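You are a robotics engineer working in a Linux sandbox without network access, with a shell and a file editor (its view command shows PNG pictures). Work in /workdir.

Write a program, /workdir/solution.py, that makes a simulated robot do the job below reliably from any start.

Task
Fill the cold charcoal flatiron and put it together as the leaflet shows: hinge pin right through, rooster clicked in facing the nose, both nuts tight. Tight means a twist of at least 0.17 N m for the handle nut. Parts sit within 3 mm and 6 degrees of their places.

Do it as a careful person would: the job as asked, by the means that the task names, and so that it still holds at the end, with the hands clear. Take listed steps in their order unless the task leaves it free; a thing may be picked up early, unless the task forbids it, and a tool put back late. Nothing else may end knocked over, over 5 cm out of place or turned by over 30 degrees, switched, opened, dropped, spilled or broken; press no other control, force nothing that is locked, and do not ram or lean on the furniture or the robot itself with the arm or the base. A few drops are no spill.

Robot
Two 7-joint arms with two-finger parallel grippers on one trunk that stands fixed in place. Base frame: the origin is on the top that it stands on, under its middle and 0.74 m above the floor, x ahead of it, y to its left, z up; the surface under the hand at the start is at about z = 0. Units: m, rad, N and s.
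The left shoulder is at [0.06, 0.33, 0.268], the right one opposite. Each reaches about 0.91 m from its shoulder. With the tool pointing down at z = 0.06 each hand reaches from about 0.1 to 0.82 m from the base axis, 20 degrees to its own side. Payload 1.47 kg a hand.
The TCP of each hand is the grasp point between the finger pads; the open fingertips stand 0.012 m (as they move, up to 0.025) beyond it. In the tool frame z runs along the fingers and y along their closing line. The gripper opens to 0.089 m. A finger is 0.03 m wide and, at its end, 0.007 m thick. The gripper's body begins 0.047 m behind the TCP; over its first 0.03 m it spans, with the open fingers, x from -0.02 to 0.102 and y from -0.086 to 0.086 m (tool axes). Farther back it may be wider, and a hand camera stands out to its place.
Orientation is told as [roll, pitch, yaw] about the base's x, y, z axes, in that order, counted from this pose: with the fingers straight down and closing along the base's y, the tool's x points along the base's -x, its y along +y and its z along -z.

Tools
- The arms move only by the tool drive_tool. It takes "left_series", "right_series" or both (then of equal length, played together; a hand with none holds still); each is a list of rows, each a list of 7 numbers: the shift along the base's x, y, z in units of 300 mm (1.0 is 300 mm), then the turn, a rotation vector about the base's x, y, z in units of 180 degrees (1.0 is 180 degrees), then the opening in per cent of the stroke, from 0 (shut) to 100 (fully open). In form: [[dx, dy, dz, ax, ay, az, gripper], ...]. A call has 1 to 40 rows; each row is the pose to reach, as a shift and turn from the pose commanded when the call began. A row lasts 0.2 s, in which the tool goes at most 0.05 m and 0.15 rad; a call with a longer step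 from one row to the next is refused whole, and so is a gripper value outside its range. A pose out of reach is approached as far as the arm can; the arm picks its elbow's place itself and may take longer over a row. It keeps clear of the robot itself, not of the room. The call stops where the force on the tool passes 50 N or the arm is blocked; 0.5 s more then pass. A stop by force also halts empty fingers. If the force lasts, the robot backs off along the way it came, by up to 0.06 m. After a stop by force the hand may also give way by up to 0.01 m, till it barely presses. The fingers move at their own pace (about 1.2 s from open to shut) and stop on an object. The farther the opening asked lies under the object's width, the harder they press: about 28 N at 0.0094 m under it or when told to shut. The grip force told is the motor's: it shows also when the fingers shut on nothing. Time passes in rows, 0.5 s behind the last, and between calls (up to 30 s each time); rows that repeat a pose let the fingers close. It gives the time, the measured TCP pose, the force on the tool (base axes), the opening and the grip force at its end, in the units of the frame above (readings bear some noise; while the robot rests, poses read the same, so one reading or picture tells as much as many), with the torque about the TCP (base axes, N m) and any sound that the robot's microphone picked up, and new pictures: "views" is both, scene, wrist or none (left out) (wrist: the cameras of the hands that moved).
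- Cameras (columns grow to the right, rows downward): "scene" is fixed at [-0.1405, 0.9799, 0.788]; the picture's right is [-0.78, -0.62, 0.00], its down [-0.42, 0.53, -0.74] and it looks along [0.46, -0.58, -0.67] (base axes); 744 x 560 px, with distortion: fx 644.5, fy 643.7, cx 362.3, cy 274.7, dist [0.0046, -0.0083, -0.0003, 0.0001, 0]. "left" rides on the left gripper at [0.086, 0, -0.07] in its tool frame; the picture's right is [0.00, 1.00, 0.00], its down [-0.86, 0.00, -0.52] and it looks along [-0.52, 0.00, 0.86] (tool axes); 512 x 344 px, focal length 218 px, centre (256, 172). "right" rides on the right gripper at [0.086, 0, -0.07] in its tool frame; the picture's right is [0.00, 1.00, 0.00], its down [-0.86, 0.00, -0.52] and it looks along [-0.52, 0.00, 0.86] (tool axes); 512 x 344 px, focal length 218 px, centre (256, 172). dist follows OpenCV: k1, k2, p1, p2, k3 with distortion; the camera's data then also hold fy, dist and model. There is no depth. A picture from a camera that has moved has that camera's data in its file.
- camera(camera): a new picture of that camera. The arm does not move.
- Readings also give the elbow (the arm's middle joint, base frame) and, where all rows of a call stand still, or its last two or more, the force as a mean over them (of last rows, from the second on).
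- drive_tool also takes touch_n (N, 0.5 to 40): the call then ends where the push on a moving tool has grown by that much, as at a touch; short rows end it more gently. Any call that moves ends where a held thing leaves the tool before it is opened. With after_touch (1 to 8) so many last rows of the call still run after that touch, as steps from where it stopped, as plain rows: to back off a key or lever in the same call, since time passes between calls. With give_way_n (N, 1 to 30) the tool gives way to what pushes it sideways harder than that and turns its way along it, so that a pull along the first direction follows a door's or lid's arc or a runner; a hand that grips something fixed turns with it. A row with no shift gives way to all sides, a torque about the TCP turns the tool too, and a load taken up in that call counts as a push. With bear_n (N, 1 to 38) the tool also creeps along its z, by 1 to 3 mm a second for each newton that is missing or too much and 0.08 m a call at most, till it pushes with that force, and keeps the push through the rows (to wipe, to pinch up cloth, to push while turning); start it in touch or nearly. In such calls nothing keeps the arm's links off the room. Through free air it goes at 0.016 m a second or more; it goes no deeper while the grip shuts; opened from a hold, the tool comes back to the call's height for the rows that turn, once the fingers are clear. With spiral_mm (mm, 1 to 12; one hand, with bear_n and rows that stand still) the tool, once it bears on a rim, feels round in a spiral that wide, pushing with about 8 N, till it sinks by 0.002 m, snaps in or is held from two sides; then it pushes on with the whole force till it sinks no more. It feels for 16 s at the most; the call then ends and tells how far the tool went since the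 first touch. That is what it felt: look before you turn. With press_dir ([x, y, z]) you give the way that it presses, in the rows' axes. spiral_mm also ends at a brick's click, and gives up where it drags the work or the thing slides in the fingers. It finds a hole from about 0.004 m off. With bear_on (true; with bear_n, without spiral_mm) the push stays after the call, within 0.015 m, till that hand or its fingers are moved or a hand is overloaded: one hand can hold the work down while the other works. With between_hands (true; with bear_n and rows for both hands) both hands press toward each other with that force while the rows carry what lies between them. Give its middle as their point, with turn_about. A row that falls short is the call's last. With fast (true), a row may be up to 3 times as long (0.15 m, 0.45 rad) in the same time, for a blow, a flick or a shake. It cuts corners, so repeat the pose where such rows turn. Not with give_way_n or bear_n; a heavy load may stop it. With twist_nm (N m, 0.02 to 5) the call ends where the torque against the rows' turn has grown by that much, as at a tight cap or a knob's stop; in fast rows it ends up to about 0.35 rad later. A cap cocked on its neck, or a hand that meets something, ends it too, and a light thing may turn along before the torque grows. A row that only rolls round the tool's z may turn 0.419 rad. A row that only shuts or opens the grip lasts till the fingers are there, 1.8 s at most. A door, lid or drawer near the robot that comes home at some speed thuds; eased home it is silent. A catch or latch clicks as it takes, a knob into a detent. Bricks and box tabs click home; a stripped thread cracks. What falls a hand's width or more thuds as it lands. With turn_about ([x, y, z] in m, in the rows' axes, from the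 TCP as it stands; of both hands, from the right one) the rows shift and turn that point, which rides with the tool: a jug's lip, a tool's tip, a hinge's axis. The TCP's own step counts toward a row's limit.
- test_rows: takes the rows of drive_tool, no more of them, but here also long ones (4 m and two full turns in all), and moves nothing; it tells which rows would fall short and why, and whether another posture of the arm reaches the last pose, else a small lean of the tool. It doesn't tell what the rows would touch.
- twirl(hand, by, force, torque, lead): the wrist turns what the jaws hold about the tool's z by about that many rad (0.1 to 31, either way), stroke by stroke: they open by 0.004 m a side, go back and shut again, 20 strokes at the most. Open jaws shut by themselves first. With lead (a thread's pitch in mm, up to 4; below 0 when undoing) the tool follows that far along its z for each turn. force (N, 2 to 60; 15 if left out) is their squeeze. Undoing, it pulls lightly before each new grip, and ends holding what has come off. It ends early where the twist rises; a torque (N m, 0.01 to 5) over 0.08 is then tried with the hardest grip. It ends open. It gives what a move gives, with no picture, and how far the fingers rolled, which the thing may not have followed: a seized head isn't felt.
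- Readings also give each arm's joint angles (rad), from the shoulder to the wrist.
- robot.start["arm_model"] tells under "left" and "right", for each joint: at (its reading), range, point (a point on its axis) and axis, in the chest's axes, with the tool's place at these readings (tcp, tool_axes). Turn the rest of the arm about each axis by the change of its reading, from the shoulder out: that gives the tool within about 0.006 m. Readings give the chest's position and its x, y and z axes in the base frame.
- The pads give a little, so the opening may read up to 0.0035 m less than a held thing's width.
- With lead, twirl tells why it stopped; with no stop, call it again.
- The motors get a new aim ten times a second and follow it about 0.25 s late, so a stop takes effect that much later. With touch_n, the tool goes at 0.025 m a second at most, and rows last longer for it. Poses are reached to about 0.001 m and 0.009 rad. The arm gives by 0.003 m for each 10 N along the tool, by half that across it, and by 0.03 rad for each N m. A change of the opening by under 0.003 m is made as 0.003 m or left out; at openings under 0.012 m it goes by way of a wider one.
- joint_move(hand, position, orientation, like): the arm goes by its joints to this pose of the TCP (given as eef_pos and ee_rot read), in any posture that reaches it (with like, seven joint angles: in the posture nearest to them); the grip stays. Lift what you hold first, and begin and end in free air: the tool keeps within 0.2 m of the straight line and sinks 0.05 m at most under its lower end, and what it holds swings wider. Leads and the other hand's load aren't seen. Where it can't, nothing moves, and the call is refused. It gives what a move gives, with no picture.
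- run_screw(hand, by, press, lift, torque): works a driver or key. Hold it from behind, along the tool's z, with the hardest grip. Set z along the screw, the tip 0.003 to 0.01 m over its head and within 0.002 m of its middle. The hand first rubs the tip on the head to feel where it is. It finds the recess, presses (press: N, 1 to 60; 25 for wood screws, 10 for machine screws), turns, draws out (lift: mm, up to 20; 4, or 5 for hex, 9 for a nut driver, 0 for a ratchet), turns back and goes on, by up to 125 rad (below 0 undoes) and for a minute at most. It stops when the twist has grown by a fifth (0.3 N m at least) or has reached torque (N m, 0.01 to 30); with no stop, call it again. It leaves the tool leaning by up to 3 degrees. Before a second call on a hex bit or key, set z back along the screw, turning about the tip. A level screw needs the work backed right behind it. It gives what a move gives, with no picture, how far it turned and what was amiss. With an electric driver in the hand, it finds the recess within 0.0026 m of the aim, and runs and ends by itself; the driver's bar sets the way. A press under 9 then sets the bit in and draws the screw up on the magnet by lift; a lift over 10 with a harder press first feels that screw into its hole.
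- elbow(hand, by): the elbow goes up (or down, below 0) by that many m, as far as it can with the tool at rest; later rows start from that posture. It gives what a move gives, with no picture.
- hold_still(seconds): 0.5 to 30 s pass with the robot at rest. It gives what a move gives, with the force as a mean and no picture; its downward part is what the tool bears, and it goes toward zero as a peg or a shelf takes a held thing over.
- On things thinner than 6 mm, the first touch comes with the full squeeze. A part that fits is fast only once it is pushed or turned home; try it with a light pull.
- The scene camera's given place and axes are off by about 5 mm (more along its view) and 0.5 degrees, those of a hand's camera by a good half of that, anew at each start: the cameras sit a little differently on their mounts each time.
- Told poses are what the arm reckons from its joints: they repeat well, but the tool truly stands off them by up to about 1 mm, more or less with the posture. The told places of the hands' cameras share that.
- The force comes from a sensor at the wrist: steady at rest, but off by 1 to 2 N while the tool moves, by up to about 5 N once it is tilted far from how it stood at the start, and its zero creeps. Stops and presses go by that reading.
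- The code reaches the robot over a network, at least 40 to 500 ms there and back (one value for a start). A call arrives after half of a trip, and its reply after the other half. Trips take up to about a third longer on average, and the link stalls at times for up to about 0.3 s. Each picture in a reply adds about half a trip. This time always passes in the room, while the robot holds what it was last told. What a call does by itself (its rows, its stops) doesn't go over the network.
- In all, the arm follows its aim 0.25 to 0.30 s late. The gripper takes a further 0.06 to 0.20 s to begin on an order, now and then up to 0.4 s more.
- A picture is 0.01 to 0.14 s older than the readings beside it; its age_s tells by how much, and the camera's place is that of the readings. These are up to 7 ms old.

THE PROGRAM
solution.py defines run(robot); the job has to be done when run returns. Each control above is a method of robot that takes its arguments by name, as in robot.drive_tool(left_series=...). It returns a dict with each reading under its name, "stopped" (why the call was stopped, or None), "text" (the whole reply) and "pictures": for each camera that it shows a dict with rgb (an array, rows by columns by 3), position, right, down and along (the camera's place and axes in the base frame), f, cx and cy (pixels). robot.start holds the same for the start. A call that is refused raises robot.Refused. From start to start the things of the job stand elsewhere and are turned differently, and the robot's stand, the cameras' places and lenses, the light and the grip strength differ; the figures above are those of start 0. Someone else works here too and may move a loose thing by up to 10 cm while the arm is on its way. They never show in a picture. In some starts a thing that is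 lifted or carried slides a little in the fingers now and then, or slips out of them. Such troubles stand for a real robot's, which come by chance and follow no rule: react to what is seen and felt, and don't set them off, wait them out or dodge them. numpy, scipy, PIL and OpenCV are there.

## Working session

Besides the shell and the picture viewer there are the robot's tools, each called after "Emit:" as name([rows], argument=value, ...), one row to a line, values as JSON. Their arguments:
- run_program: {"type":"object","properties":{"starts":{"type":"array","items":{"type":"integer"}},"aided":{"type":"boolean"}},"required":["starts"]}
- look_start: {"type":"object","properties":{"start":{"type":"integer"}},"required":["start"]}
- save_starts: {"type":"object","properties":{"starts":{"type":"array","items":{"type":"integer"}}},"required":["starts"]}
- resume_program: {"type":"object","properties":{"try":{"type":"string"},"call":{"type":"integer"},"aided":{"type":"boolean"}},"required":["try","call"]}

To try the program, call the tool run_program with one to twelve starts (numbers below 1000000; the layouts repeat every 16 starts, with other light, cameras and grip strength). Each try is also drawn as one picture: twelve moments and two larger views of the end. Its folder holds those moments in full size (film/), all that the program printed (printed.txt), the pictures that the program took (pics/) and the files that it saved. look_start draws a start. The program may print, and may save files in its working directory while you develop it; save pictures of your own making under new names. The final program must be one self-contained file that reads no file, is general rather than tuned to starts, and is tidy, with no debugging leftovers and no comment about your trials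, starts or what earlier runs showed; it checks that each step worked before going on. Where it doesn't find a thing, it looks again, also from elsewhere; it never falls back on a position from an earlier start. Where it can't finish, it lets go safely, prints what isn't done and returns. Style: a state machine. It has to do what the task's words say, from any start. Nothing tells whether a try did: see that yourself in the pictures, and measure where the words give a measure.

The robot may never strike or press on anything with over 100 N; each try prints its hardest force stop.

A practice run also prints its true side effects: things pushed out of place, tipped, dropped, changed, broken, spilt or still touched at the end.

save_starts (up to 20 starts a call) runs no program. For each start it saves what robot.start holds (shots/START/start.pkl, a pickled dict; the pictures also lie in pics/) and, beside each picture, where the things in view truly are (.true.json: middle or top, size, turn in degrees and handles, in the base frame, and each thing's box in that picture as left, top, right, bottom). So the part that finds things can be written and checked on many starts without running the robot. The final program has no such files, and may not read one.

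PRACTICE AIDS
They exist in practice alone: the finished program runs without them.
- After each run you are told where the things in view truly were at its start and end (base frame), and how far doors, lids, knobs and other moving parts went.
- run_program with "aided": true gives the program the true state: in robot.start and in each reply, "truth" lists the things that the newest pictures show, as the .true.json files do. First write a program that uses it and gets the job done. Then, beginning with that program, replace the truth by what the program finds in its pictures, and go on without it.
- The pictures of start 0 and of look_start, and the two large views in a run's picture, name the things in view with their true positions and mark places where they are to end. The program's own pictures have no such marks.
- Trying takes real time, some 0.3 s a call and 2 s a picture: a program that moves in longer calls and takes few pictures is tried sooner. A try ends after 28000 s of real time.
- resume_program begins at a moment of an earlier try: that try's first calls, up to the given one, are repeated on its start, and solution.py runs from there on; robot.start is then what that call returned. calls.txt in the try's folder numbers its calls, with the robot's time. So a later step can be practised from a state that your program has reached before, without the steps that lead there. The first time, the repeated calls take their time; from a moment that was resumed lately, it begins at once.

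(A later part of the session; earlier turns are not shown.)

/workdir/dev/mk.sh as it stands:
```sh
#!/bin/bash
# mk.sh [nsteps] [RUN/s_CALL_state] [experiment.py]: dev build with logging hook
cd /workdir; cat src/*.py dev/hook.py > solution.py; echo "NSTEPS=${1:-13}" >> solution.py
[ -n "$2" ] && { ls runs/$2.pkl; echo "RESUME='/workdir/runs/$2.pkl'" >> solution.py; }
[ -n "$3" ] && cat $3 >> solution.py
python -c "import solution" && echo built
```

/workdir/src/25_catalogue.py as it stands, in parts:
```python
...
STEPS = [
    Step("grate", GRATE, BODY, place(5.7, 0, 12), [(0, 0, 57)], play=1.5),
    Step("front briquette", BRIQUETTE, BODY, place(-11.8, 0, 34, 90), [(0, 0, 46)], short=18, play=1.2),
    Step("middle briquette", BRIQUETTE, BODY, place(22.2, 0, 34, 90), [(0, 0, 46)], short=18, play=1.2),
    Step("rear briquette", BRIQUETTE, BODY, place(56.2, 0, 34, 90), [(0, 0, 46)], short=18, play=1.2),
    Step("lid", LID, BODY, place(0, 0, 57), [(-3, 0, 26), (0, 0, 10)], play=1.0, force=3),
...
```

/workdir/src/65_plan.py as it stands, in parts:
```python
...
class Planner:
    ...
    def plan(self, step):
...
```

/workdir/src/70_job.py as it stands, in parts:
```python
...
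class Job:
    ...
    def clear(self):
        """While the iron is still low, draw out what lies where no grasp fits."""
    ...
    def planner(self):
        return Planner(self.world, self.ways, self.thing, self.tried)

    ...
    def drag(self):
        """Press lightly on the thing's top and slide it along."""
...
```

```bash
cd /workdir; cat src/65_plan.py src/60_lookout.py
```

```text
# --------------------------------------------------------------------------
# Choosing the hand and the grasp
# --------------------------------------------------------------------------

CORNER = 0.2    # this near to a shoulder's column, the arm is cramped


@dataclass(eq=False)
class Stance:
    """A hand at a grasp of a part that lies at a pose."""
    cost: float
    arm: Arm = None
    grasp: Grasp = None
    pose: np.ndarray = None
    opening: float = 0


@dataclass(eq=False)
class Plan:
    """Take a part and put it in by a step, or, without a step, lay it out."""
    start: Stance
    end: Stance
    step: Step = None
    dragged: bool = False   # the part slides under the fingertips and is not lifted
    begun: bool = False     # the part is already on its way in

    @property
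    def cost(self):
        return self.start.cost + self.end.cost


def cheapest(options):
    return min(options, key=lambda option: option.cost)


class Planner:
    """Plans for one loose thing, keeping off the tool poses that have been tried on it."""

    def __init__(self, world, ways, thing, tried=()):
        self.world, self.ways, self.thing, self.tried = world, ways, thing, tried
        self.ratings = {}

    def rate(self, arm, tool, width):
        """The cost of a tool pose round a part of this width, and the best opening there."""
        def room(T, slack):
            return self.ways.room(arm, T, width + slack, self.thing)

        lean = np.arccos(np.clip(-tool[2, 2], -1, 1))
        strain = self.ways.effort(arm, tool, width + 3 * MM, self.thing) if lean < 66 * DEG else np.inf
        if strain == np.inf:
            return np.inf, 0
        margin, slack = max((min(room(shift(z=4 * MM) @ tool, slack), slack / 2, 6 * MM), slack)
                            for slack in np.array([3, 6, 10, 15, 22]) * MM if room(tool, slack) > 0.5 * MM)
        margin = min(margin, *(room(tool @ shift(z=-back), slack) for back in (0.025, 0.05)))
        if margin < 0.5 * MM or self.ways.posture(arm, tool @ shift(z=-0.05))[0] is None:
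            return np.inf, 0
        stretch = max(0, norm((tool[:3, 3] - arm.kinematics.shoulder)[:2]) - 0.4)
        repeats = sum(apart(tool, T) < 12 * MM for T in self.tried)
        return strain + lean + lean ** 4 + 6 * (1 - margin / (6 * MM)) ** 2 + 3 * stretch + 1.5 * repeats, width + slack

    def stance(self, arm, grasp, T):
        tool = T @ grasp.tool
        key = (arm, grasp.width, *np.round(tool, 4).ravel())
        if key not in self.ratings:
            self.ratings[key] = self.rate(arm, tool, grasp.width)
        cost, opening = self.ratings[key]
        return Stance(cost + grasp.risk, arm, grasp, T, opening)

    def start(self, arm, grasp, T):
        return cheapest(self.stance(arm, grasp, T @ same) for same in self.thing.part.symmetries)

    def ways_in(self, start, step):
        """The plans that lead from a grasp into a step's seat; the block takes the rooster any way round."""
        steps = [replace(step, seat=step.seat @ spin) for spin in spins(EZ, 12)] if step is STAND_UP else [step]
        return [Plan(start, self.stance(start.arm, start.grasp, self.world.seat(s, s.back(s.short * MM))), s)
                for s in steps]

    def direct(self, T, step):
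        """The cheapest plan from the pose T into the iron; a lying rooster is first stood up."""
        part = self.thing.part
        lying = part is ROOSTER and T[2, 2] < 0.8
        plans = [Plan(Stance(np.inf), Stance(np.inf))]
        for arm, grasp in product(self.ways.arms, TILTING_HOLDS if lying else part.holds):
            start = self.start(arm, grasp, T)
            if start.cost < cheapest(plans).cost and not (part is NUT and T[2, 2] < np.cos(8 * DEG)):
                plans += self.ways_in(start, STAND_UP if lying else step)
        return cheapest(plans)

    def free_spots(self, T):
        """Poses in which the part, with the same side up as at T, lies free on the board."""
        shape, board = self.thing.part.shape, self.world.board
        level = pose(matrix=levelled(Thing(self.thing.part, T))) @ pose(-shape.middle)
        level = shift(z=BOARD_TOP - lowest(shape, level)) @ level
        others, spots = self.world.others(self.thing, board), []
        for along, across, yaw in product(range(-320, 321, 40), range(-80, 81, 40), range(0, 360, 45)):
            local = place(along, across, 0, yaw) @ level
            outline = apply(local, shape.skin)[:, :2]
            if (abs(outline) < BOARD.shape.high[:2] - 10 * MM).all():
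                fittings = cKDTree(np.array([SOCKET, CRADLE]) * MM).query(outline)[0].min() - 0.03
                free = min(fittings, separation(shape, board.pose @ local, others, 0.06))
                if free > 8 * MM:
                    spots.append((0.05 * apart(board.pose @ local, T, 0) - free, board.pose @ local))
        return [spot for _, spot in sorted(spots, key=lambda spot: spot[0])]

    def lay_out(self, start, step):
        """A plan that lays the part where the next grasp is easy, if there is such a place."""
        plans = [(np.inf, None)]
        ends = [self.stance(start.arm, start.grasp, spot) for spot in self.free_spots(start.pose)[:160]]
        for end in sorted((end for end in ends if end.cost < 2 * AWKWARD), key=lambda end: end.cost)[:45:3]:
            onward = self.direct(end.pose, step).start.cost
            plans.append((end.cost + min(onward, 10), Plan(start, end)))
            if onward < 0.6:
                break
        return min(plans, key=lambda plan: plan[0])[1]

    def drag_out(self):
        """A plan that draws the part out of a corner, if there is any."""
        thing, shape, others = self.thing, self.thing.part.shape, self.world.others(self.thing)
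        plumb = apply(thing.pose, shape.centre) + np.arange(30)[:, None] * MM * EZ
        top = plumb[np.argmax(shape.distance(apply(inverse(thing.pose), plumb)) > 0)]
        raised = shift(z=2 * MM) @ thing.pose

        def cramp(point):
            efforts = [[self.ways.effort(arm, pose(point + 0.02 * EZ) @ spin @ DOWN, 0.05, thing)
                        for arm in self.ways.arms] for spin in spins(EZ, 8)]
            return np.minimum(np.min(efforts, 1), AWKWARD).mean() + 15 * max(0, CORNER - self.ways.from_shoulder(point))

        moves = []
        for way, length in product(ring(circle(1, corners=36), 0), (30, 60, 90, 130, 180)):
            free = min(separation(shape, pose(way * i) @ raised, others, 3 * MM) for i in range(5, length + 1, 5))
            if free > -2.5 * MM:
                moves.append((length / 150 - 300 * free + 2 * cramp(top + way * length), way * length))
        starts = []     # only the pads' edges have grip enough, not the fingers' backs
        for side, lean, spin in product(spins(EZ, 48), np.radians([0, 18, 30, 40, 50, 58]), spins(EZ, 2)):
            tool = side @ turn(EY, lean) @ spin @ DOWN
            corners = apply(tool, gripper_shape(0).corners)
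            tip = corners[corners[:, 2] < corners[:, 2].min() + MM].mean(0)
            touch = Grasp(inverse(thing.pose) @ pose(top - tip) @ tool, 0)
            starts += [self.stance(arm, touch, thing.pose) for arm in self.ways.arms]
        plans = [(np.inf, None)]
        for start, (cost, move) in product(sorted(starts, key=lambda start: start.cost)[:10], moves):
            if start.cost + 2 * cost < min(cost for cost, _ in plans):
                stances = [self.stance(start.arm, start.grasp, pose(move * i / 3) @ thing.pose) for i in (1, 2, 3)]
                plans.append((start.cost + max(stance.cost for stance in stances) + 2 * cost,
                              Plan(start, stances[-1], dragged=True)))
        return min(plans, key=lambda plan: plan[0])[1]

    def centre(self, step):
        """A plan that slides a briquette to the middle of its bay."""
        height = self.thing.middle[2]
        seat = flat(self.world.seat(step), height)
        lies = flat(self.thing.likest(seat), height)
        halfway = shift(-0.5 * np.clip((inverse(seat) @ lies)[0, 3], -0.016, 0.016))
        touches = [replace(touch, tool=halfway @ touch.tool) for touch in FINGERTIPS]
        return cheapest(Plan(self.stance(arm, touch, lies), self.stance(arm, touch, seat), step, dragged=True)
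                        for arm, touch in product(self.ways.arms, touches))

    def go_on(self, step):
        """A plan that takes hold of a part which has stuck on its way in."""
        return replace(self.direct(self.thing.pose, step), begun=True)

    def plan(self, step):
        part, T = self.thing.part, self.thing.pose
        direct = self.direct(T, step)
        if direct.start.cost < 0.8 * AWKWARD:
            return direct
        starts = [self.start(arm, grasp, T) for arm, grasp in product(self.ways.arms, part.spare_holds)]
        starts = sorted((start for start in starts if start.cost + 1 < direct.start.cost), key=lambda start: start.cost)
        plans = (self.lay_out(start, step) for start in starts[:4])
        plan = next((plan for plan in plans if plan), direct)
        if plan.start.cost > 1.5 * AWKWARD and sum(apart(T, earlier, 0) < 0.1 for earlier in self.tried) < 5:
            return self.drag_out() or plan
        return plan


# --------------------------------------------------------------------------
# Looking about
# --------------------------------------------------------------------------

CLOSE = 0.16    # the camera's height over a thing that it looks at closely
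YAWS = np.arange(12) * np.pi / 6


def likeliest(sightings, count):
    return [thing for _, thing in sorted(sightings, key=lambda sighting: -sighting[0])[:count]]


class Lookout:
    """Looks with the hand cameras and keeps the world up to date."""

    def __init__(self, world, ways):
        self.world, self.ways = world, ways
        self.misses = 0

    def views_of(self, target, height, count=2, yaws=YAWS, thing=None):
        """Pictures of a place from different sides."""
        views = []
        for arm in self.ways.handiest(target):
            while len(views) < count and self.ways.hover(arm, target, height, yaws, thing):
                if arm.opening < FULL_OPENING - 3 * MM:
                    arm.grip(FULL_OPENING)
                views.append(arm.look())
                yaws = heading(arm.tool @ DOWN) + YAWS[2:-1]
            if views:
                break
        return views

    def close_views(self, thing):
        """Two close pictures of a thing; after each miss they are taken from other sides."""
        yaws = np.roll(YAWS, 4 * self.misses)[:4] if self.misses else YAWS
        views = self.views_of(thing.middle, CLOSE, 2, yaws, thing) or self.views_of(thing.middle, CLOSE, thing=thing)
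        if not views:
            raise Trouble(f"no camera gets near the {thing.part.name}")
        return views

    def sweep(self, height, yaws):
        """Pictures of the whole board and the bench round it."""
        views = []
        for along, across in product((-0.36, -0.12, 0.12, 0.36), (-0.15, 0.12)):
            target = apply(self.world.board.pose, (along, across, 0))
            views += self.views_of(target, height, 1, yaws) or self.views_of(target, height, 1)
        return views

    def sightings(self, part, views, rests, round_about=None, deck=None):
        """What may be the part, near a place or on the whole bench, with the evidence for it."""
        board = self.world.board
        corners = apply(board.pose, [(x, y, 0) for x in (-0.52, 0.5) for y in (-0.3, 0.36)])[:, :2]
        if deck:
            corners = apply(self.world.iron[0].pose, BODY.shape.corners)[:, :2]
        elif round_about is not None:
            corners = round_about[:2] + np.array([[-0.19], [0.19]])
        found = search(part, views, self.world.things, deck or board, corners.min(0), corners.max(0), rests)
        return [(score, thing) for score, thing in found if score > 0.6 * SURE]

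    def find_workplace(self):
        """Find the board, the iron's body on it and the leaflet behind it, from high up."""
        world = self.world
        views = [arm.look() for arm in self.ways.arms]
        for x in (0.36, 0.46, 0.26):
            for y in (0.45, 0.15, -0.15):
                views += self.views_of(np.array([x, y, 0]), 0.39, 1)
            for score, board in search(BOARD, views, world.things, None, (0.1, -0.5), (0.7, 0.6), [UPRIGHT])[:1]:
                board.pose = flat(board.pose, 0) @ turn(EZ, np.pi * (board.pose[0, 1] < 0))
                middle = board.pose[:2, 3]
                bodies = search(BODY, views, world.things, board, middle - 0.25, middle + 0.25, [UPRIGHT])
                if bodies and min(score, bodies[0][0]) > 0.85 * SURE:
                    body = Thing(BODY, flat(bodies[0][1].pose, BOARD_TOP))
                    leaflet = Thing(LEAFLET, board.pose @ shift(y=0.275))
                    leaflet = fit(leaflet, views, world.things, leeway((35, 15, 0.1), (0.1, 0.1, 4)), leaflet.pose)
                    world.board, world.iron, world.unseen = board, [body], 0.12
                    world.things += [board, body, leaflet]
                    return views
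        raise Trouble("the board with the iron is not to be seen")

    def survey(self):
        """Find the workplace, calibrate both cameras on it and note where the parts lie."""
        world = self.world
        views = [] if world.board else self.find_workplace()
        views += self.sweep(0.33, YAWS[::6])
        body = world.iron[0]
        for arm in self.ways.handiest(body.middle)[::-1]:
            for i, yaw in enumerate(YAWS[::2]):
                if self.ways.hover(arm, body.middle + 0.04 * EX, (0.22, 0.175)[i % 2], (yaw, yaw + 0.3)):
                    views.append(arm.look())
            calibrate(arm, [view for view in views if view.arm is arm], [world.board, body])
        world.things.append(Thing(PIN, world.board.pose @ place(*CRADLE, 26, 90)))
        for part in (LID, GRATE, HANDLE, SHIELD, NUT, ROOSTER, BRIQUETTE):
            world.things += likeliest(self.sightings(part, views, part.rests[:1]), sum(s.part is part for s in STEPS))
        world.unseen = 0

    def in_place(self, thing, views):
        """Whether the thing is where it is thought to be, as far as the pictures can tell."""
        others = self.world.others(thing)
        if max(view.share(thing, others) for view in views) < 0.25:
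            return True
        score, seen = refit(thing, views, others, [leeway((1.2, 1.2, 0.2), (0.2, 0.2, 1)),
                                                   leeway((10, 10, 0.2), (0.2, 0.2, 2))])
        if score < 0.7 * SURE or apart(seen, thing.pose) > 5 * MM:
            return False
        thing.pose = seen
        return True

    def inspect(self, thing):
        """Look closely at where a thing is thought to lie, and forget it if it is not there."""
        views = self.close_views(thing)
        score, seen = fit_lying(thing, views, self.world.others(thing), self.world.floor(thing))
        thing.pose = seen.pose
        if score > (0.55 if thing.part.tint == "brass" else 0.85) * SURE and self.in_place(thing, views):
            return True
        self.world.things.remove(thing)
        return False

    def candidates(self, part, last):
        """Where a loose part was last seen, then near there, then anywhere on the bench or the iron."""
        world = self.world
        for thing in sorted(world.loose(part), key=lambda thing: thing is not last):
            spot = thing.middle * (1, 1, 0)
            yield thing
            views = self.views_of(spot, 0.29, 3 if world.beside_iron(spot) < 0.1 else 2)
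            decks = world.decks() if world.beside_iron(spot) < 0.05 else []
            yield from likeliest(sum((self.sightings(part, views, part.rests, spot, d) for d in [None, *decks]), []), 2)
        self.misses += 1
        views = self.sweep((0.24, 0.3)[self.misses % 2], np.roll(YAWS, 3 * self.misses)[::6])
        views += self.views_of(world.iron[0].middle, 0.24, 3)
        yield from likeliest(sum((self.sightings(part, views, part.rests, None, d) for d in [None, *world.decks()]), []), 3)

    def locate(self, part, last):
        for thing in self.candidates(part, last):
            self.world.things = self.world.others(thing) + [thing]
            if self.inspect(thing):
                return thing
        raise Trouble(f"no loose {part.name} is to be seen")

    def see_load(self, arm, view):
        """Measure how the load sits in the fingers; it may have swung or slid down between the pads."""
        load, others = arm.load, self.world.others(arm.load)
        aside, rock, swing, spin = BEAK_SLIP if load.part is ROOSTER and arm.width > 0.03 else load.part.slip
        skin = apply(arm.hold, load.part.shape.skin)
        distances = gripper_shape(round(arm.width / MM)).distance(skin)
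        pads = arm.tool @ pose(skin[distances < distances.min() + MM].mean(0) * (1, 0, 1))
        spreads = [leeway((1.2, 0.5, 0.1), (rock, swing / 4, spin)), leeway((1.2, 0.5, 0.3), (rock, swing, spin)),
                   leeway((aside, 0.5, 4.5), (rock, swing, spin))]
        score, seen = refit(load, [view], others, spreads, pads)
        for drop in (0.012, 0.022) if score < 1.2 * SURE else ():
            other_score, lower = refit(Thing(load.part, shift(z=-drop) @ load.pose), [view], others, spreads[2:], pads)
            if other_score > score + 0.12:
                score, seen = other_score, lower
        if score < 0.7 * SURE:
            raise Trouble(f"the {load.part.name} does not sit in the fingers as it should")
        load.pose, arm.hold = seen, inverse(arm.tool) @ seen

    def see_guide(self, guide, views):
        """Measure where the iron or the board stands; a single picture counts for less."""
        spread = leeway((1, 1, 0.01), (0.01, 0.01, 0.35))
        score, seen = refit(guide, views, self.world.others(guide), [0.12 * len(views) ** 3 * spread, 4 * spread])
        if score < 0.7 * SURE:
            self.world.shifted = True
            raise Trouble(f"the {guide.part.name} is not where it was")
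        self.world.move(guide, seen)

    def find_again(self):
        """Find the board and the iron anew after one of them has been shifted."""
        world = self.world
        guide = [thing for thing in world.iron if thing.part in (BODY, LID)][-1]
        views, others = self.sweep(0.33, YAWS[::6]), world.others(*world.iron, world.board)
        world.board.pose = fit(world.board, views, others, leeway((20, 20, 0.01), (0.01, 0.01, 2))).pose
        deck, middle = Thing(BOARD, shift(z=guide.pose[2, 3] - BOARD_TOP) @ world.board.pose), guide.middle[:2]
        for _, seen in search(guide.part, views, others, deck, middle - 0.12, middle + 0.12, [UPRIGHT])[:1]:
            world.move(guide, flat(seen.pose, 0) @ inverse(flat(guide.pose, 0)) @ guide.pose)
        self.see_guide(guide, self.views_of(guide.middle, 0.24) or views[:2])
        world.shifted = False

    def see_fitted(self, thing, step, felt_home):
        """Look for a part in its seat, or on the way there unless it was felt to go home."""
        views, others = self.close_views(Thing(thing.part, self.world.seat(step))), self.world.others(thing)
        self.see_guide(self.world.guide(step), views)
        spreads = [leeway((1, 1, 0.2), (0.2, 0.2, 1.5)), leeway((5, 5, 0.3), (0.3, 0.3, 6)), leeway(5, 8)]
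        score, seen = refit(Thing(thing.part, self.world.seat(step)), views, others, spreads)
        if not (felt_home and score > SURE):
            fits = [fit(Thing(thing.part, self.world.seat(step, step.back(left))), views, others, spread)
                    for left in np.arange(0, step.depth(step.gates[0]), 6 * MM) for spread in (leeway(2, 2), spreads[2])]
            score, seen = max(((evidence(each, views, others), each.pose) for each in fits), key=lambda each: each[0])
            if score < (0.6 if felt_home else 1) * SURE:
                return False
        thing.pose = seen
        return True
```

```bash
cd /workdir; cat > /tmp/x.py <<'EOF'
def EXPERIMENT(j):
    del j.survey
    j.tried=[]; j.plan=j.planner().plan(STEPS[6]); j.drag()
    for _ in range(2):
        s=j.clear()
        if s.__name__!='drag': break
        s()
EOF
dev/mk.sh 13 037_start54/s_84_drag /tmp/x.py; cat dev/L dev/S dev/E | head -40
```

```text
runs/037_start54/s_84_drag.pkl
built
#!/bin/bash
# L run from_call to_call : log excerpt
awk -v a=$2 -v b=$3 '$1>=a && $1<=b' /workdir/runs/$1/log.txt | grep -v "RELEASE\|CHOOSE\|RECOVER\| LIFT \| CLEAR " | sed 's/^\([0-9]*\) [0-9]*s */\1 /; s/cpu [0-9]*//; s/drive_tool stopped in row [0-9]* (\(left\|right\) hand): //; s/  */ /g; s/\. /  /g; s/  */ /g; s/-0 /0 /g' | cut -c1-170
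#!/bin/bash
# S batch : trouble summary
for d in /workdir/runs/$1*; do echo "== ${d##*/} $(grep -c ' DRAG' $d/log.txt) drags, in: $(grep ' IN ' $d/log.txt | sed 's/.* IN \(....\).*calls \([0-9]*\).*/\1\2/' | grep -v '[a-z ][23]$' | tr '\n' ' ')"; grep -E "TROUBLE|passed|left the tool" $d/log.txt | grep -v "no clear way" | sed 's/^\([0-9]*\) [0-9]*s */\1 /; s/TROUBLE //; s/; the commanded.*//' | cut -c1-130 | head -${2:-7}; done
#!/usr/bin/env python
"""E batch : last true offsets (mm) of each part from its place, from the aided views"""
import sys,glob,pickle,numpy as np
NOM={'fire grate':[(0,-5.7,39)],'charcoal briquette':[(0,11.8,43),(0,-22.2,43),(0,-56.2,43)],'flatiron lid':[(0,0,118)],'hinge pin':[(-4,-95.7,79.5)],'rooster latch':[(0,82.8,87)],'heat shield':[(0,-6.2,95)],'wooden handle':[(0,-6.2,146)],'handle nut':[(0,39.8,164),(0,-52.2,164)]}
for d in sorted(glob.glob(f'/workdir/runs/{sys.argv[1]}*')):
    last={}; body=None
    for f in sorted(glob.glob(d+'/w_*.pkl')):
        T=pickle.load(open(f,'rb'))['truth']
        b=[t for t in T if t['name']=='flatiron body']
        if not b and ('flatiron lid',0) in last: b=[t for t in T if t['name']=='flatiron lid']
        if b: body=b[0]
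        if body is None: continue
        a=np.radians(body['yaw']+90); R=np.array([[np.cos(a),np.sin(a),0],[-np.sin(a),np.cos(a),0],[0,0,1]])
        for t in T:
            if t is body: continue
            p=R@((np.array(t['centre'])-np.array(body['centre'])*(1,1,0))*1000)
            for i,n in enumerate(NOM.get(t['name'],[])):
                if np.linalg.norm(p-n)<14: last[t['name'],i]=(p-n,(t['yaw']-body['yaw']+45)%90-45)
    print(d.split('_')[-1],len(last),' '.join(f"{k[0].split()[-1][:3]}({v[0][0]:.1f},{v[0][1]:.1f},{v[0][2]:.1f}{'' if 'nut' in k[0] else f';{v[1]:.0f}'})" for k,v in last.items() if np.linalg.norm(v[0])>float((sys.argv+[1.5])[2]) or 'nut' not in k[0] and abs(v[1])>3))
```

Emit:
resume_program(try="037_start54", call=84, aided=true)

```text
start 54: the program ran to its end; ended at 196 s after 7 calls; force stops 0; side effects: none; picture: runs/039_start54/film.png
truly, at the start (base frame, m): fire grate middle [0.21, 0.502, 0.027], turned 42.0 degrees; charcoal briquette middle [0.381, 0.629, 0.021], turned 57.0 degrees; charcoal briquette middle [0.252, 0.655, 0.021], turned -105.0 degrees; charcoal briquette middle [0.415, 0.482, 0.021], turned -35.0 degrees; flatiron lid middle [0.218, -0.026, 0.061], turned -102.0 degrees; hinge pin middle [0.372, 0.145, 0.026], turned -90.0 degrees; heat shield middle [0.409, 0.268, 0.015], turned 85.0 degrees; wooden handle middle [0.541, 0.008, 0.011], turned -163.0 degrees; rooster latch middle [0.161, 0.289, 0.017], turned 50.0 degrees; handle nut middle [0.415, 0.067, 0.016], turned -108.0 degrees; handle nut middle [0.402, 0.012, 0.016], turned -80.0 degrees; charcoal flatiron leaflet middle [0.577, 0.382, 0.133], turned -90.0 degrees; charcoal flatiron work board middle [0.292,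 0.3, 0.017], turned -90.0 degrees; flatiron body middle [0.242, 0.299, 0.05], turned -90.0 degrees
truly, at the end (base frame, m): fire grate middle [0.21, 0.502, 0.027], turned 42.0 degrees; charcoal briquette middle [0.381, 0.629, 0.021], turned 57.0 degrees; charcoal briquette middle [0.252, 0.655, 0.021], turned -105.0 degrees; charcoal briquette middle [0.415, 0.482, 0.021], turned -35.0 degrees; flatiron lid middle [0.218, -0.026, 0.061], turned -102.0 degrees; hinge pin middle [0.372, 0.145, 0.026], turned -90.0 degrees; heat shield middle [0.409, 0.268, 0.015], turned 85.0 degrees; wooden handle middle [0.541, 0.008, 0.011], turned -163.0 degrees; rooster latch middle [0.161, 0.289, 0.017], turned 50.0 degrees; handle nut middle [0.415, 0.067, 0.016], turned -108.0 degrees; handle nut middle [0.402, 0.012, 0.016], turned -80.0 degrees; flatiron body middle [0.242, 0.299, 0.05], turned -90.0 degrees; charcoal flatiron work board middle [0.292, 0.3, 0.017], turned -90.0 degrees; charcoal flatiron leaflet middle [0.577, 0.382, 0.133], turned -90.0 degrees
                           ~~~~~~^^
  File "solution.py", line 2173, in f
    try: r=o(s,*a,**k)
           ~^^^^^^^^^^
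  File "solution.py", line 1955, in drag
    raise Trouble(f"the arm has no room to slide the {self.thing.part.name}")
<run_path>.Trouble: the arm has no room to slide the rooster
```

```bash
cd /workdir; cat runs/039_start54/log.txt | cut -c1-260 | head -30; ls runs/039_start54; cat src/50_arm.py src/55_ways.py
```

```text
84 0s   plan left None DRAG 3.9+3.5 open 10,22 lean 50 cpu 8 [137.2 206.3  18. ]
84 0s DRAG grate cpu 9
85 184s    shut to 0.0
90 195s   v1 in_place True [0.51, 0.51] [-0.2  0.2 -0. ][ 0.   0.  -0.1] TRUE d=[-0.6  0.  -0.1] yaw 50/50 tilt 96/98
91 195s     rows short left hand would fall short: row 1 (row 1: the arm would meet the robot's body; short by 0.007 m and 0.0 rad; another posture of the arm reaches the last pose)
91 195s TROUBLE drag the arm has no room to slide the rooster [0.51, 0.51]
91 195s Traceback (most recent call last):
  File "solution.py", line 2220, in run
    EXPERIMENT(j) if EXPERIMENT else j.run()
    ~~~~~~~~~~^^^
  File "solution.py", line 2226, in EXPERIMENT
    j.tried=[]; j.plan=j.planner().plan(STEPS[6]); j.drag()
                                                   ~~~~~~^^
  File "solution.py", line 2173, in f
    try: r=o(s,*a,**k)
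           ~^^^^^^^^^^
  File "solution.py", line 1955, in drag
    raise Trouble(f"the arm has no room to slide the {self.thing.part.name}")
<run_path>.Trouble: the arm has no room to slide the rooster

calls.txt
film
film.png
log.txt
pics
printed.txt
s_84_drag.pkl
solution.py
w_001.pkl


# --------------------------------------------------------------------------
# One arm
# --------------------------------------------------------------------------

class Arm:
    """The calls that move one arm, and what they read back."""

    def __init__(self, robot, hand):
        self.robot, self.hand = robot, hand
        self.kinematics = Kinematics(robot.start, hand)
        self.mount = CAMERA_MOUNT
        self.load = self.hold = None    # the thing in the fingers, and its pose in the tool's frame
        self.haven = None               # the last pose in free air before close work
        self.note(robot.start)
        self.aim, self.opening = self.tool, self.width

    def note(self, reply):
        def value(name):
            return np.array(reply[f"{self.hand}_{name}"], float)
        self.reply = reply
        self.tool = pose(value("eef_pos"), Rotation.from_euler("xyz", value("ee_rot")).as_matrix()) @ DOWN
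        self.posture, self.width = value("joint angles"), float(value("grip_width"))
        self.force = value("force")
        if self.load:
            self.load.pose = self.tool @ self.hold

    def mind_load(self):
        if self.load and self.reply["stopped"]:
            self.note(self.robot.hold_still(seconds=1.0))
        if self.load and self.width < 1.2 * MM:
            name, self.load = self.load.part.name, None
            raise Trouble(f"the {name} has left the fingers")

    def look(self):
        self.note(self.robot.hold_still(seconds=0.5))
        self.mind_load()
        return View(self.robot.camera(camera=self.hand)["pictures"][self.hand], self)

    def series(self, poses):
        """Rows that lead through the poses, counted from the pose last commanded."""
        percent, rows, last = float(np.clip(100 * self.opening / FULL_OPENING, 0, 100)), [], np.zeros(3)
        for T in poses:
            moved_by, turned_by = np.split(gap(self.aim, T), 2)
            last = min((turned_by + 2 * np.pi * n * unit(turned_by) for n in (0, -1)), key=lambda r: norm(r - last))
            rows.append([*(moved_by / 0.3).tolist(), *(last / np.pi).tolist(), percent])
        return {f"{self.hand}_series": rows}

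    def can_follow(self, poses):
        some = [poses[i] for i in np.unique(np.linspace(0, len(poses) - 1, 30).astype(int))]
        try:
            return "short" not in self.robot.test_rows(**self.series(some))["text"]
        except self.robot.Refused:
            return False

    def follow(self, poses, **options):
        """Go through the poses, a row each; tells whether the way was free."""
        for first in range(0, len(poses), 40):
            rows = poses[first:first + 40]
            self.note(self.robot.drive_tool(**self.series(rows), **options))
            stopped, short = self.reply["stopped"], "out of reach" in self.reply["text"]
            self.aim = nearest_on([self.aim] + rows, self.tool) if stopped or short else rows[-1]
            self.mind_load()
            if stopped or short and apart(self.tool, rows[-1]) > 4 * MM:
                return False
        return True

    def arrived(self, free):
        """On a way through free air, falling short is harmless, but being stopped is not."""
        if not free and self.reply["stopped"]:
            raise Trouble("the arm was stopped on its way")
        return free

    def line(self, goal, speed=0.1, **options):
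        return self.follow(between(self.aim, goal, speed), **options)

    def lines(self, *goals):
        marks = [self.aim, *goals]
        return self.follow([T for a, b in zip(marks, marks[1:]) if apart(a, b) > MM for T in between(a, b, 0.14)])

    def slide(self, vector, speed, **options):
        return self.line(pose(vector) @ self.aim, speed, **options)

    def steer(self, goal, speed, **options):
        """Like line, allowing for how far the tool stands off its aim."""
        return self.line(nudge(self.aim, gap(self.tool, goal)), speed, **options)

    def withdraw(self, goal):
        """Draw the hand back; where the arm is folded up too far for that, it stretches a little first."""
        for _ in range(3):
            if self.line(goal, 0.04) or self.reply["stopped"]:
                break
            outward = 0.012 * unit(self.tool[:3, 3] * (1, 1, 0) - self.kinematics.shoulder * (1, 1, -0.3))
            self.slide(outward, 0.015, touch_n=6)
            goal = pose(2 * outward) @ goal
        self.haven = None

    def grip(self, opening):
        self.opening = opening
        self.follow([self.aim])

    def swing(self, posture, goal):
        """Go by the joints to a pose, in the given posture."""
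        angles = Rotation.from_matrix((goal @ DOWN)[:3, :3]).as_euler("xyz")
        self.note(self.robot.joint_move(hand=self.hand, position=goal[:3, 3].tolist(),
                                        orientation=angles.tolist(), like=posture.tolist()))
        stopped = self.reply["stopped"]
        self.aim = self.tool if stopped else goal
        self.mind_load()
        return not stopped

    def twirl(self, by):
        """Turn a nut down its thread; tells whether it has got tight."""
        self.note(self.robot.twirl(hand=self.hand, by=by, force=20, torque=NUT_TORQUE, lead=THREAD_PITCH))
        self.aim = self.tool
        return "torque asked" in str(self.reply["stopped"])


def between(start, goal, speed):
    """Poses a row apart on the straight way to the goal."""
    step = gap(start, goal)
    stride = speed * 0.2
    count = int(max(norm(step[:3]) / stride, norm(step[3:]) / min(0.14, 8 * stride))) + 1
    return [nudge(start, step * (i + 1) / count) for i in range(count)]


def nearest_on(poses, tool):
    """Where on a way the tool has stopped; the tool's own pose if that is off the way."""
    fine = [T for a, b in zip(poses, poses[1:]) for T in (nudge(a, gap(a, b) * i / 10) for i in range(11))]
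    nearest = min(fine, key=lambda T: apart(T, tool))
    return nearest if apart(nearest, tool) < 3 * MM else tool


def apart(A, B, lever=0.05):
    """How far two poses differ, with turns counted at the end of a lever."""
    step = gap(A, B)
    return norm(step[:3]) + lever * norm(step[3:])


# --------------------------------------------------------------------------
# Postures and ways that keep clear of everything
# --------------------------------------------------------------------------

DETOURS = ((0, 0), (0.07, 0), (0, 0.1), (-0.07, 0), (0.14, 0))     # ahead, and away from the shoulder


class Ways:
    """Moves the arms among the known things."""

    def __init__(self, robot, world):
        self.robot, self.world = robot, world
        self.arms = [Arm(robot, hand) for hand in HANDS]
        self.trunk = self.columns(46, 46)
        self.berths = dict(zip(self.arms, (self.columns(68, 132), self.columns(132, 68))))
        world.things.append(self.trunk)

    def columns(self, *radii):
        """The robot's own columns; the controller keeps each hand farther from the other arm's."""
        shoulders = [arm.kinematics.shoulder for arm in self.arms]
        return Thing(Part("robot", columns_shape(shoulders, radii), "pale"), UPRIGHT)

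    def other(self, arm):
        return self.arms[arm is self.arms[0]]

    def handiest(self, point):
        return sorted(self.arms, key=lambda arm: abs(norm((point - arm.kinematics.shoulder)[:2]) - 0.3))

    def from_shoulder(self, point):
        return min(norm((point - arm.kinematics.shoulder)[:2]) for arm in self.arms)

    def room(self, arm, tool, opening, without=None):
        """The free space round the gripper."""
        shape = gripper_shape(round(opening / MM))
        berth = separation(shape, tool, [self.berths[arm]])
        return min(separation(shape, tool, self.world.others(without)), lowest(shape, tool) - self.world.unseen,
                   berth + 15 * MM if berth > 4 * MM else -MM)

    def arm_room(self, arm, postures):
        """The free space round the elbow, forearm and wrist in each posture."""
        balls = arm.kinematics.balls(postures)
        points = balls.reshape(-1, 3)
        free = np.minimum(points[:, 2], np.hypot(*(points - self.other(arm).kinematics.shoulder).T[:2]) - 0.12)
        for thing in self.world.others(self.trunk):
            if thing.part.shape.high[2] > 0.06:
                free = np.minimum(free, thing.part.shape.distance(apply(inverse(thing.pose), points)))
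        if self.world.board:
            along, across = apply(inverse(self.world.board.pose), points).T[:2]
            free = np.minimum.reduce([free, BENCH[0] - abs(along), BENCH[1] - across])
        return free.reshape(balls.shape[:2]).min(1) - ARM_RADIUS

    def posture(self, arm, tool, near=None):
        """The easiest clear posture for a pose and its cost, or None and infinity."""
        postures = arm.kinematics.postures(tool)
        costs = arm.kinematics.strain(postures)
        if near is not None:
            costs = costs + 0.5 * ((postures - near) ** 2).sum(1)
        best = np.argsort(costs)[:12]
        if len(best):
            best = best[self.arm_room(arm, postures[best]) > 5 * MM]
        return (postures[best[0]], costs[best[0]]) if len(best) else (None, np.inf)

    def effort(self, arm, tool, opening, without=None):
        """The strain of taking a pose; infinite if the arm cannot or the gripper has no room."""
        return self.posture(arm, tool)[1] if self.room(arm, tool, opening, without) > 0.5 * MM else np.inf

    def clearance(self, arm, postures):
        """The least free space round the arm, its gripper and its load in these postures."""
        least = self.arm_room(arm, postures).min() + 10 * MM
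        for tool in arm.kinematics.links(postures)[:, 7]:
            least = min(least, self.room(arm, tool, arm.width, arm.load))
            if arm.load:
                shape, T = arm.load.part.shape, tool @ arm.hold
                least = min(least, separation(shape, T, self.world.others(arm.load)), lowest(shape, T))
        return least

    def route(self, arm, goal, posture, heights, detour):
        """Stations (posture, pose) of the lowest clear way, if any: up, out, across, back and down."""
        ends = [(arm.posture, arm.aim), (posture, goal)]
        needed = min(18 * MM, self.clearance(arm, np.array([arm.posture, posture])) - 2 * MM)

        def station(end, height, ahead=0, outward=0):
            radial = unit((end[1][:3, 3] - arm.kinematics.shoulder) * (1, 1, 0))
            T = pose(ahead * EX + outward * radial + max(0, height - end[1][2, 3]) * EZ) @ end[1]
            return end if apart(T, end[1]) < 10 * MM else (self.posture(arm, T, end[0])[0], T)

        def clear(a, b):
            return a is b or needed <= self.clearance(arm, np.linspace(a, b, 4 + int(abs(b - a).max() * 10)))

        for height in heights:
            stations = [station(ends[0], height), station(ends[0], height, *detour),
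                        station(ends[1], height, *detour), station(ends[1], height)]
            if all(q is not None for q, _ in stations) and all(
                    clear(a[0], b[0]) for a, b in zip(stations, stations[1:])):
                return stations + ends[1:]
        return None

    def make_room(self, arm, postures):
        """Send the other arm aside if these postures come near it."""
        other = self.other(arm)
        theirs = np.r_[other.kinematics.balls(other.posture)[0], [other.tool[:3, 3], other.kinematics.shoulder]]
        mine = np.r_[arm.kinematics.balls(postures).reshape(-1, 3), arm.kinematics.links(postures)[:, 7, :3, 3]]
        if cKDTree(theirs).query(mine)[0].min() < 0.30:
            self.park(other)

    def park(self, arm):
        """Turn an arm outward, as far as the bench allows."""
        shoulder, board = arm.kinematics.shoulder, self.world.board
        for angle in np.radians([75, 55, 35, 15, 0]) * np.sign(shoulder[1]):
            goal = pose(shoulder * (1, 1, 0)) @ turn(EZ, angle) @ shift(0.34, 0, 0.31) @ turn(EZ, np.pi) @ DOWN
            posture, _ = self.posture(arm, goal)
            if board and posture is not None and abs((inverse(board.pose) @ goal)[0, 3]) < BENCH[0] - 0.15:
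                break
        if apart(arm.tool, goal) > 20 * MM:
            self.go(arm, goal, posture)

    def travel(self, arm, goal, then=None):
        """Bring the tool to a pose in free air, in a posture that suits the pose it takes then."""
        posture, _ = self.posture(arm, goal, None if then is None else self.posture(arm, then)[0])
        if posture is None or self.room(arm, goal, arm.width, arm.load) < -MM:
            raise Trouble("a pose is out of reach")
        self.make_room(arm, np.linspace(arm.posture, posture, 10))
        self.go(arm, goal, posture)
        arm.haven = goal

    def go(self, arm, goal, posture):
        arm.haven = None
        for move, detour in product([self.carry, self.swing] if arm.load else [self.swing, self.carry], DETOURS):
            if move(arm, goal, posture, detour):
                return
        raise Trouble("no clear way for the arm")

    def carry(self, arm, goal, posture, detour):
        """Go by rows, low down, which is gentle on a load; tells whether the arm got there."""
        stations = self.route(arm, goal, posture, np.arange(0.06, 0.4, 0.04), detour)
        if not stations:
            return False
        (_, up), (first, out), (last, back), (_, over), _ = stations
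        shares = (1 - np.cos(np.linspace(0, np.pi, 4 + int(abs(last - first).max() * 12)))) / 2
        marks = [arm.aim, up, out, *arm.kinematics.links(first + shares[1:-1, None] * (last - first))[:, 7],
                 back, over, goal]
        rows = [T for a, b in zip(marks, marks[1:]) for T in between(a, b, 0.12)]
        return arm.can_follow(rows) and arm.arrived(arm.follow(rows))

    def swing(self, arm, goal, posture, detour):
        """Go by the joints; as the tool may sink on the way, that begins and ends over everything."""
        hanging = arm.tool[2, 3] - lowest(arm.load.part.shape, arm.load.pose) if arm.load else 0
        least = self.world.top(arm.load) + 0.055 + max(0.025, hanging)
        stations = self.route(arm, goal, posture, min(least, 0.32) + np.arange(5) * 0.04, detour)
        if not stations:
            return False
        (_, up), (_, out), (last, back), (_, over), _ = stations
        try:
            return arm.arrived(arm.lines(up, out) and arm.swing(last, back) and arm.lines(over, goal))
        except self.robot.Refused:
            return False

    def hover(self, arm, target, height, yaws, thing=None):
        """Hold the camera about a height over the target, in the handiest way that shows the thing."""
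        options = [(2 * AWKWARD, None)]
        obstacles = [other for other in self.world.things if thing and other.part is not thing.part]
        for extra, lean, yaw in product((0, 0.04, 0.09, 0.14), np.radians([0, 15, 30, -15]), yaws):
            goal = (pose(target) @ turn(EZ, yaw) @ turn(EY, -lean)
                    @ shift(0.086 - 0.36 * (height + extra), 0, height + extra - 0.07) @ DOWN)
            cost, least = 2 * abs(lean) + 12 * extra, min(cost for cost, _ in options)
            if thing and cost < least:
                cost += 4 - 4 * in_sight((goal @ arm.mount)[:3, 3], thing.inner, obstacles).mean()
            if cost < least:
                posture, strain = self.posture(arm, goal)
                if strain < AWKWARD and all(self.room(arm, goal, w) > 15 * MM for w in (0, 0.045, FULL_OPENING)):
                    options.append((cost + strain + 0.1 * abs(posture - arm.posture).max(), goal))
        for _, goal in sorted(options[1:], key=lambda option: option[0])[:3]:
            try:
                self.travel(arm, goal)
                return True
            except Trouble:
                continue
        return False
```

View /workdir/runs/039_start54/film.png

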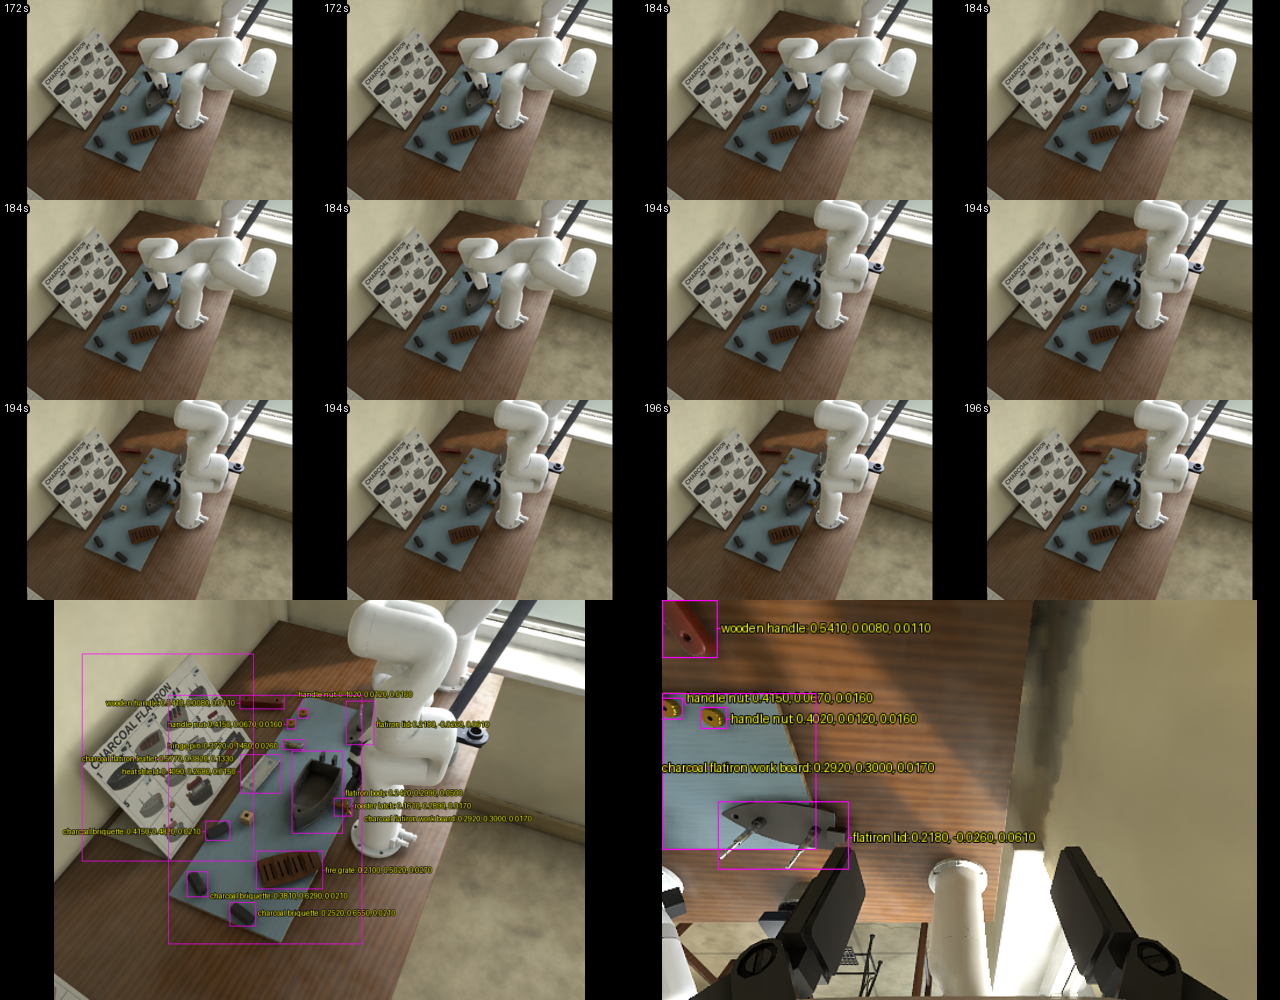

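```bash
cd /workdir; for d in runs/03[3-7]*; do n=$(grep -c "DRAG.*lean" $d/log.txt); [ $n -gt 0 ] && { echo "== $d"; grep -E "None DRAG|inspect (rooster|briq|nut).*|no room" $d/log.txt | grep -A1 -E "None DRAG|no room" | grep -v '^--' | cut -c1-150 | head -12; }; done; cat dev/layouts.py
```

```text
== runs/034_start22
86 104s   plan left None DRAG 1.1+0.9 open 22,22 lean 40 cpu 9 [152.9 115.2  18.2]
96 151s   v26 inspect rooster True 0.5 [161.1 289.2  16.5] TRUE d=[ 0.1  0.2 -0.5] yaw 51/50 tilt 97/98
96 151s   plan left None DRAG 1.1+0.9 open 15,15 lean 40 cpu 8 [153.2 115.2  17.8]
168 291s   v37 inspect briquette True 0.58 [381.3 629.2  20.6] TRUE d=[ 0.3  0.2 -0.4] yaw 147/57 tilt 0/0
588 875s   plan left None DRAG 1.8+1.5 open 10,22 lean 50 cpu 11 [153.7 114.2  18.4]
615 941s   v110 inspect rooster True 0.56 [162.5 116.8  16.7] TRUE d=[-0.5 -0.2 -0.3] yaw 53/53 tilt 96/98
== runs/034_start25
90 122s   plan left None DRAG 0.7+0.6 open 22,22 lean 30 cpu 10 [182.3 149.8  11.8]
100 164s   v27 inspect briquette True 0.53 [182.1 329.8  11.6] TRUE d=[ 1.1 -0.2 -0.4] yaw 92/-178 tilt 0/60
100 164s   plan left None DRAG 0.7+0.6 open 22,22 lean 30 cpu 10 [182.1 149.8  11.6]
170 287s   v38 inspect briquette False 0.3 [186.  146.6  12. ] TRUE d=[   4.  -136.4    0. ] yaw 90/-178 tilt 1/60
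== runs/035_start38
70 100s   plan left None DRAG 1.1+0.9 open 22,22 lean 40 cpu 9 [152.9 115.2  19.5]
80 148s   v22 inspect rooster True 0.49 [160.5 289.6  16.9] TRUE d=[-0.5  0.6 -0.1] yaw 51/50 tilt 97/98
80 148s   plan left None DRAG 1.1+0.9 open 15,22 lean 40 cpu 7 [152.6 115.6  18.1]
152 301s   v33 inspect briquette True 0.58 [380.2 629.1  20.5] TRUE d=[-0.8  0.1 -0.5] yaw 147/57 tilt 0/0
== runs/035_start41
90 127s   plan left None DRAG 0.7+0.6 open 22,22 lean 30 cpu 9 [181.6 150.1  11.8]
100 170s   v27 inspect briquette True 0.55 [181.2 330.1  12.1] TRUE d=[0.2 0.1 0.1] yaw 92/-178 tilt 0/60
100 170s   plan left None DRAG 0.7+0.6 open 22,22 lean 30 cpu 9 [181.2 150.1  12.1]
173 313s   v38 inspect briquette True 0.6 [180.4 149.8  11.7] TRUE d=[ 0.4 -0.2 -0.3] yaw 92/-178 tilt 0/60
== runs/037_start38
63 94s   plan left None DRAG 1.1+0.9 open 22,22 lean 40 cpu 7 [152.7 115.2  18.6]
72 141s   v22 inspect rooster True 0.48 [161.  289.5  16.3] TRUE d=[-0.   0.5 -0.7] yaw 51/50 tilt 96/98
72 141s   plan left None DRAG 1.1+0.9 open 15,15 lean 40 cpu 7 [153.1 115.5  17.4]
144 288s   v33 inspect briquette True 0.58 [380.7 629.2  20.7] TRUE d=[-0.3  0.2 -0.3] yaw 147/57 tilt 0/0
534 898s   plan left None DRAG 1.8+1.5 open 10,22 lean 50 cpu 10 [153.3 115.1  19. ]
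563 969s   v104 inspect rooster True 0.51 [161.2 117.3  16.9] TRUE d=[ 0.2  0.3 -0.1] yaw 54/54 tilt 97/98
== runs/037_start54
75 124s   plan left None DRAG 1.1+0.9 open 22,22 lean 40 cpu 8 [152.8 115.   18.2]
84 173s   v25 inspect rooster True 0.48 [160.6 288.9  16.9] TRUE d=[-0.4 -0.1 -0.1] yaw 50/50 tilt 96/98
84 173s   plan left None DRAG 1.1+0.9 open 22,22 lean 40 cpu 7 [152.8 115.   18. ]
174 370s   v38 inspect briquette True 0.6 [381.  629.2  20.5] TRUE d=[-0.   0.2 -0.5] yaw 147/57 tilt 0/0
517 1007s   plan left None DRAG 1.8+1.5 open 10,22 lean 50 cpu 11 [153.  114.5  18.5]
541 1061s   v103 inspect rooster False 0.03 [158.8 109.1  16.8] TRUE d=[  -1.2 -179.9   -0.2] yaw 48/50 tilt 98/98
621 1200s   plan left None DRAG 1.7+0.9 open 22,22 lean 40 cpu 9 [151.8 114.7  18.4]
650 1277s   v122 inspect rooster False 0.03 [155.8 109.6  16.8] TRUE d=[  -4.2 -179.4   -0.2] yaw 54/50 tilt 98/98
730 1412s   plan left None DRAG 2.5+1.5 open 22,15 lean 50 cpu 11 [152.1 115.   18.8]
757 1484s   v141 inspect rooster False 0.04 [154.4 110.1  16.7] TRUE d=[  -5.6 -178.9   -0.3] yaw 47/50 tilt 98/98
839 1638s   plan left None DRAG 3.4+0.9 open 22,22 lean 40 cpu 15 [152.1 114.6  18.4]
866 1715s   v160 inspect rooster False 0.05 [152.1 109.9  16.7] TRUE d=[  -7.9 -180.1   -0.3] yaw 50/50 tilt 97/98
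__name__='x'; exec(open('/workdir/dev/w.py').read())
import json
def truths(k):
    T=[]
    src=[t for f in glob.glob(f'/workdir/shots/{k}/pics/*.true.json') for t in (lambda j:j if isinstance(j,list) else j['things'])(json.load(open(f)))]
    for d in SETS:
        if d.endswith(f'start{k}'): src+=loadrun(d)[1]
    for t in src:
        if t['name'] in KIND and not any(u['name']==t['name'] and norm(np.subtract(u['centre'],t['centre']))<.01 for u in T): T.append(t)
    return T
def layout(k):
    T=truths(k)
    class R: start=pickle.load(open(f'/workdir/shots/{k}/start.pkl','rb')); Refused=KeyError
    w=World(); y=Ways(R,w); w.unseen=0
    g=lambda p:[t for t in T if KIND[t['name']] is p]
    c=np.array(g(BOARD)[0]['centre']) if g(BOARD) else np.array(g(PIN)[0]['centre'])+(-.08,.155,0) if g(PIN) else np.array(g(BODY)[0]['centre'])+(.05,0,0)
    w.board=Thing(BOARD,place(*c[:2]*1000,0,-90)); body=Thing(BODY,place(c[0]*1000-50,c[1]*1000,9,-90)); w.iron=[body]
    l=g(LEAFLET); w.things+=[w.board,body,Thing(LEAFLET,place(*np.array(l[0]['centre'][:2])*1000,0,l[0]['yaw']) if l else w.board.pose@shift(y=.275))]
    for t in T:
        p=KIND[t['name']]
        if p in(BOARD,BODY,LEAFLET): continue
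        P=pose(t['centre'])@turn(EZ,(t['yaw']+(-90 if p is BRIQUETTE else 90 if p is PIN else 0))*DEG)@p.rests[0]@pose(-p.shape.middle)
        w.things.append(Thing(p,P if p is PIN else settled(p.shape,P,w.board)))
    return w,y
def why(w,y,arm,tool,width,th):
    P=arm.kinematics.postures(tool); sh=gripper_shape(round(width/MM)); c=arm.kinematics.strain(P); i=np.argsort(c)[:1]
    return f"{arm.hand} r={norm((tool[:3,3]-arm.kinematics.shoulder)[:2]):.3f} z={tool[2,3]:.3f} {P[i]} c={c[i]} armroom={y.arm_room(arm,P[i])*1000 if len(P) else ''} berth={separation(sh,tool,[y.berths[arm]])*1000:.0f} "+str([(t.part.name,round(float(separation(sh,tool,[t]))*1000,1)) for t in w.others(th) if separation(sh,tool,[t])<.004])+f' low {lowest(sh,tool)*1000:.1f}'
def topview(w,c,r=.09,extra=()):
    im=np.full((360,360,3),255,np.uint8)
    for t in [*w.things,*extra]:
        for s in t.part.shape.solids:
            p=((apply(t.pose,s)[:,:2]-c[:2])/r*180*(1,-1)+180).astype(np.int32); cv2.polylines(im,[cv2.convexHull(p)],True,(200,0,0) if t.part is ROOSTER else (0,0,200) if t.part is BOARD else (0,0,0))
    return im
def job(run,state):
    G={k:v for k,v in globals().items() if isinstance(v,(Part,Step))}; G.update({f'step{i}':s for i,s in enumerate(STEPS)}); G['robot']=None
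    class U(pickle.Unpickler):
        def persistent_load(s,k): return G[k]
        def find_class(s,m,n): return globals()[n] if not m.startswith(('numpy','builtins')) else super().find_class(m,n)
    return U(open(glob.glob(f'/workdir/runs/{run}/s_{state}*')[0],'rb')).load()
```

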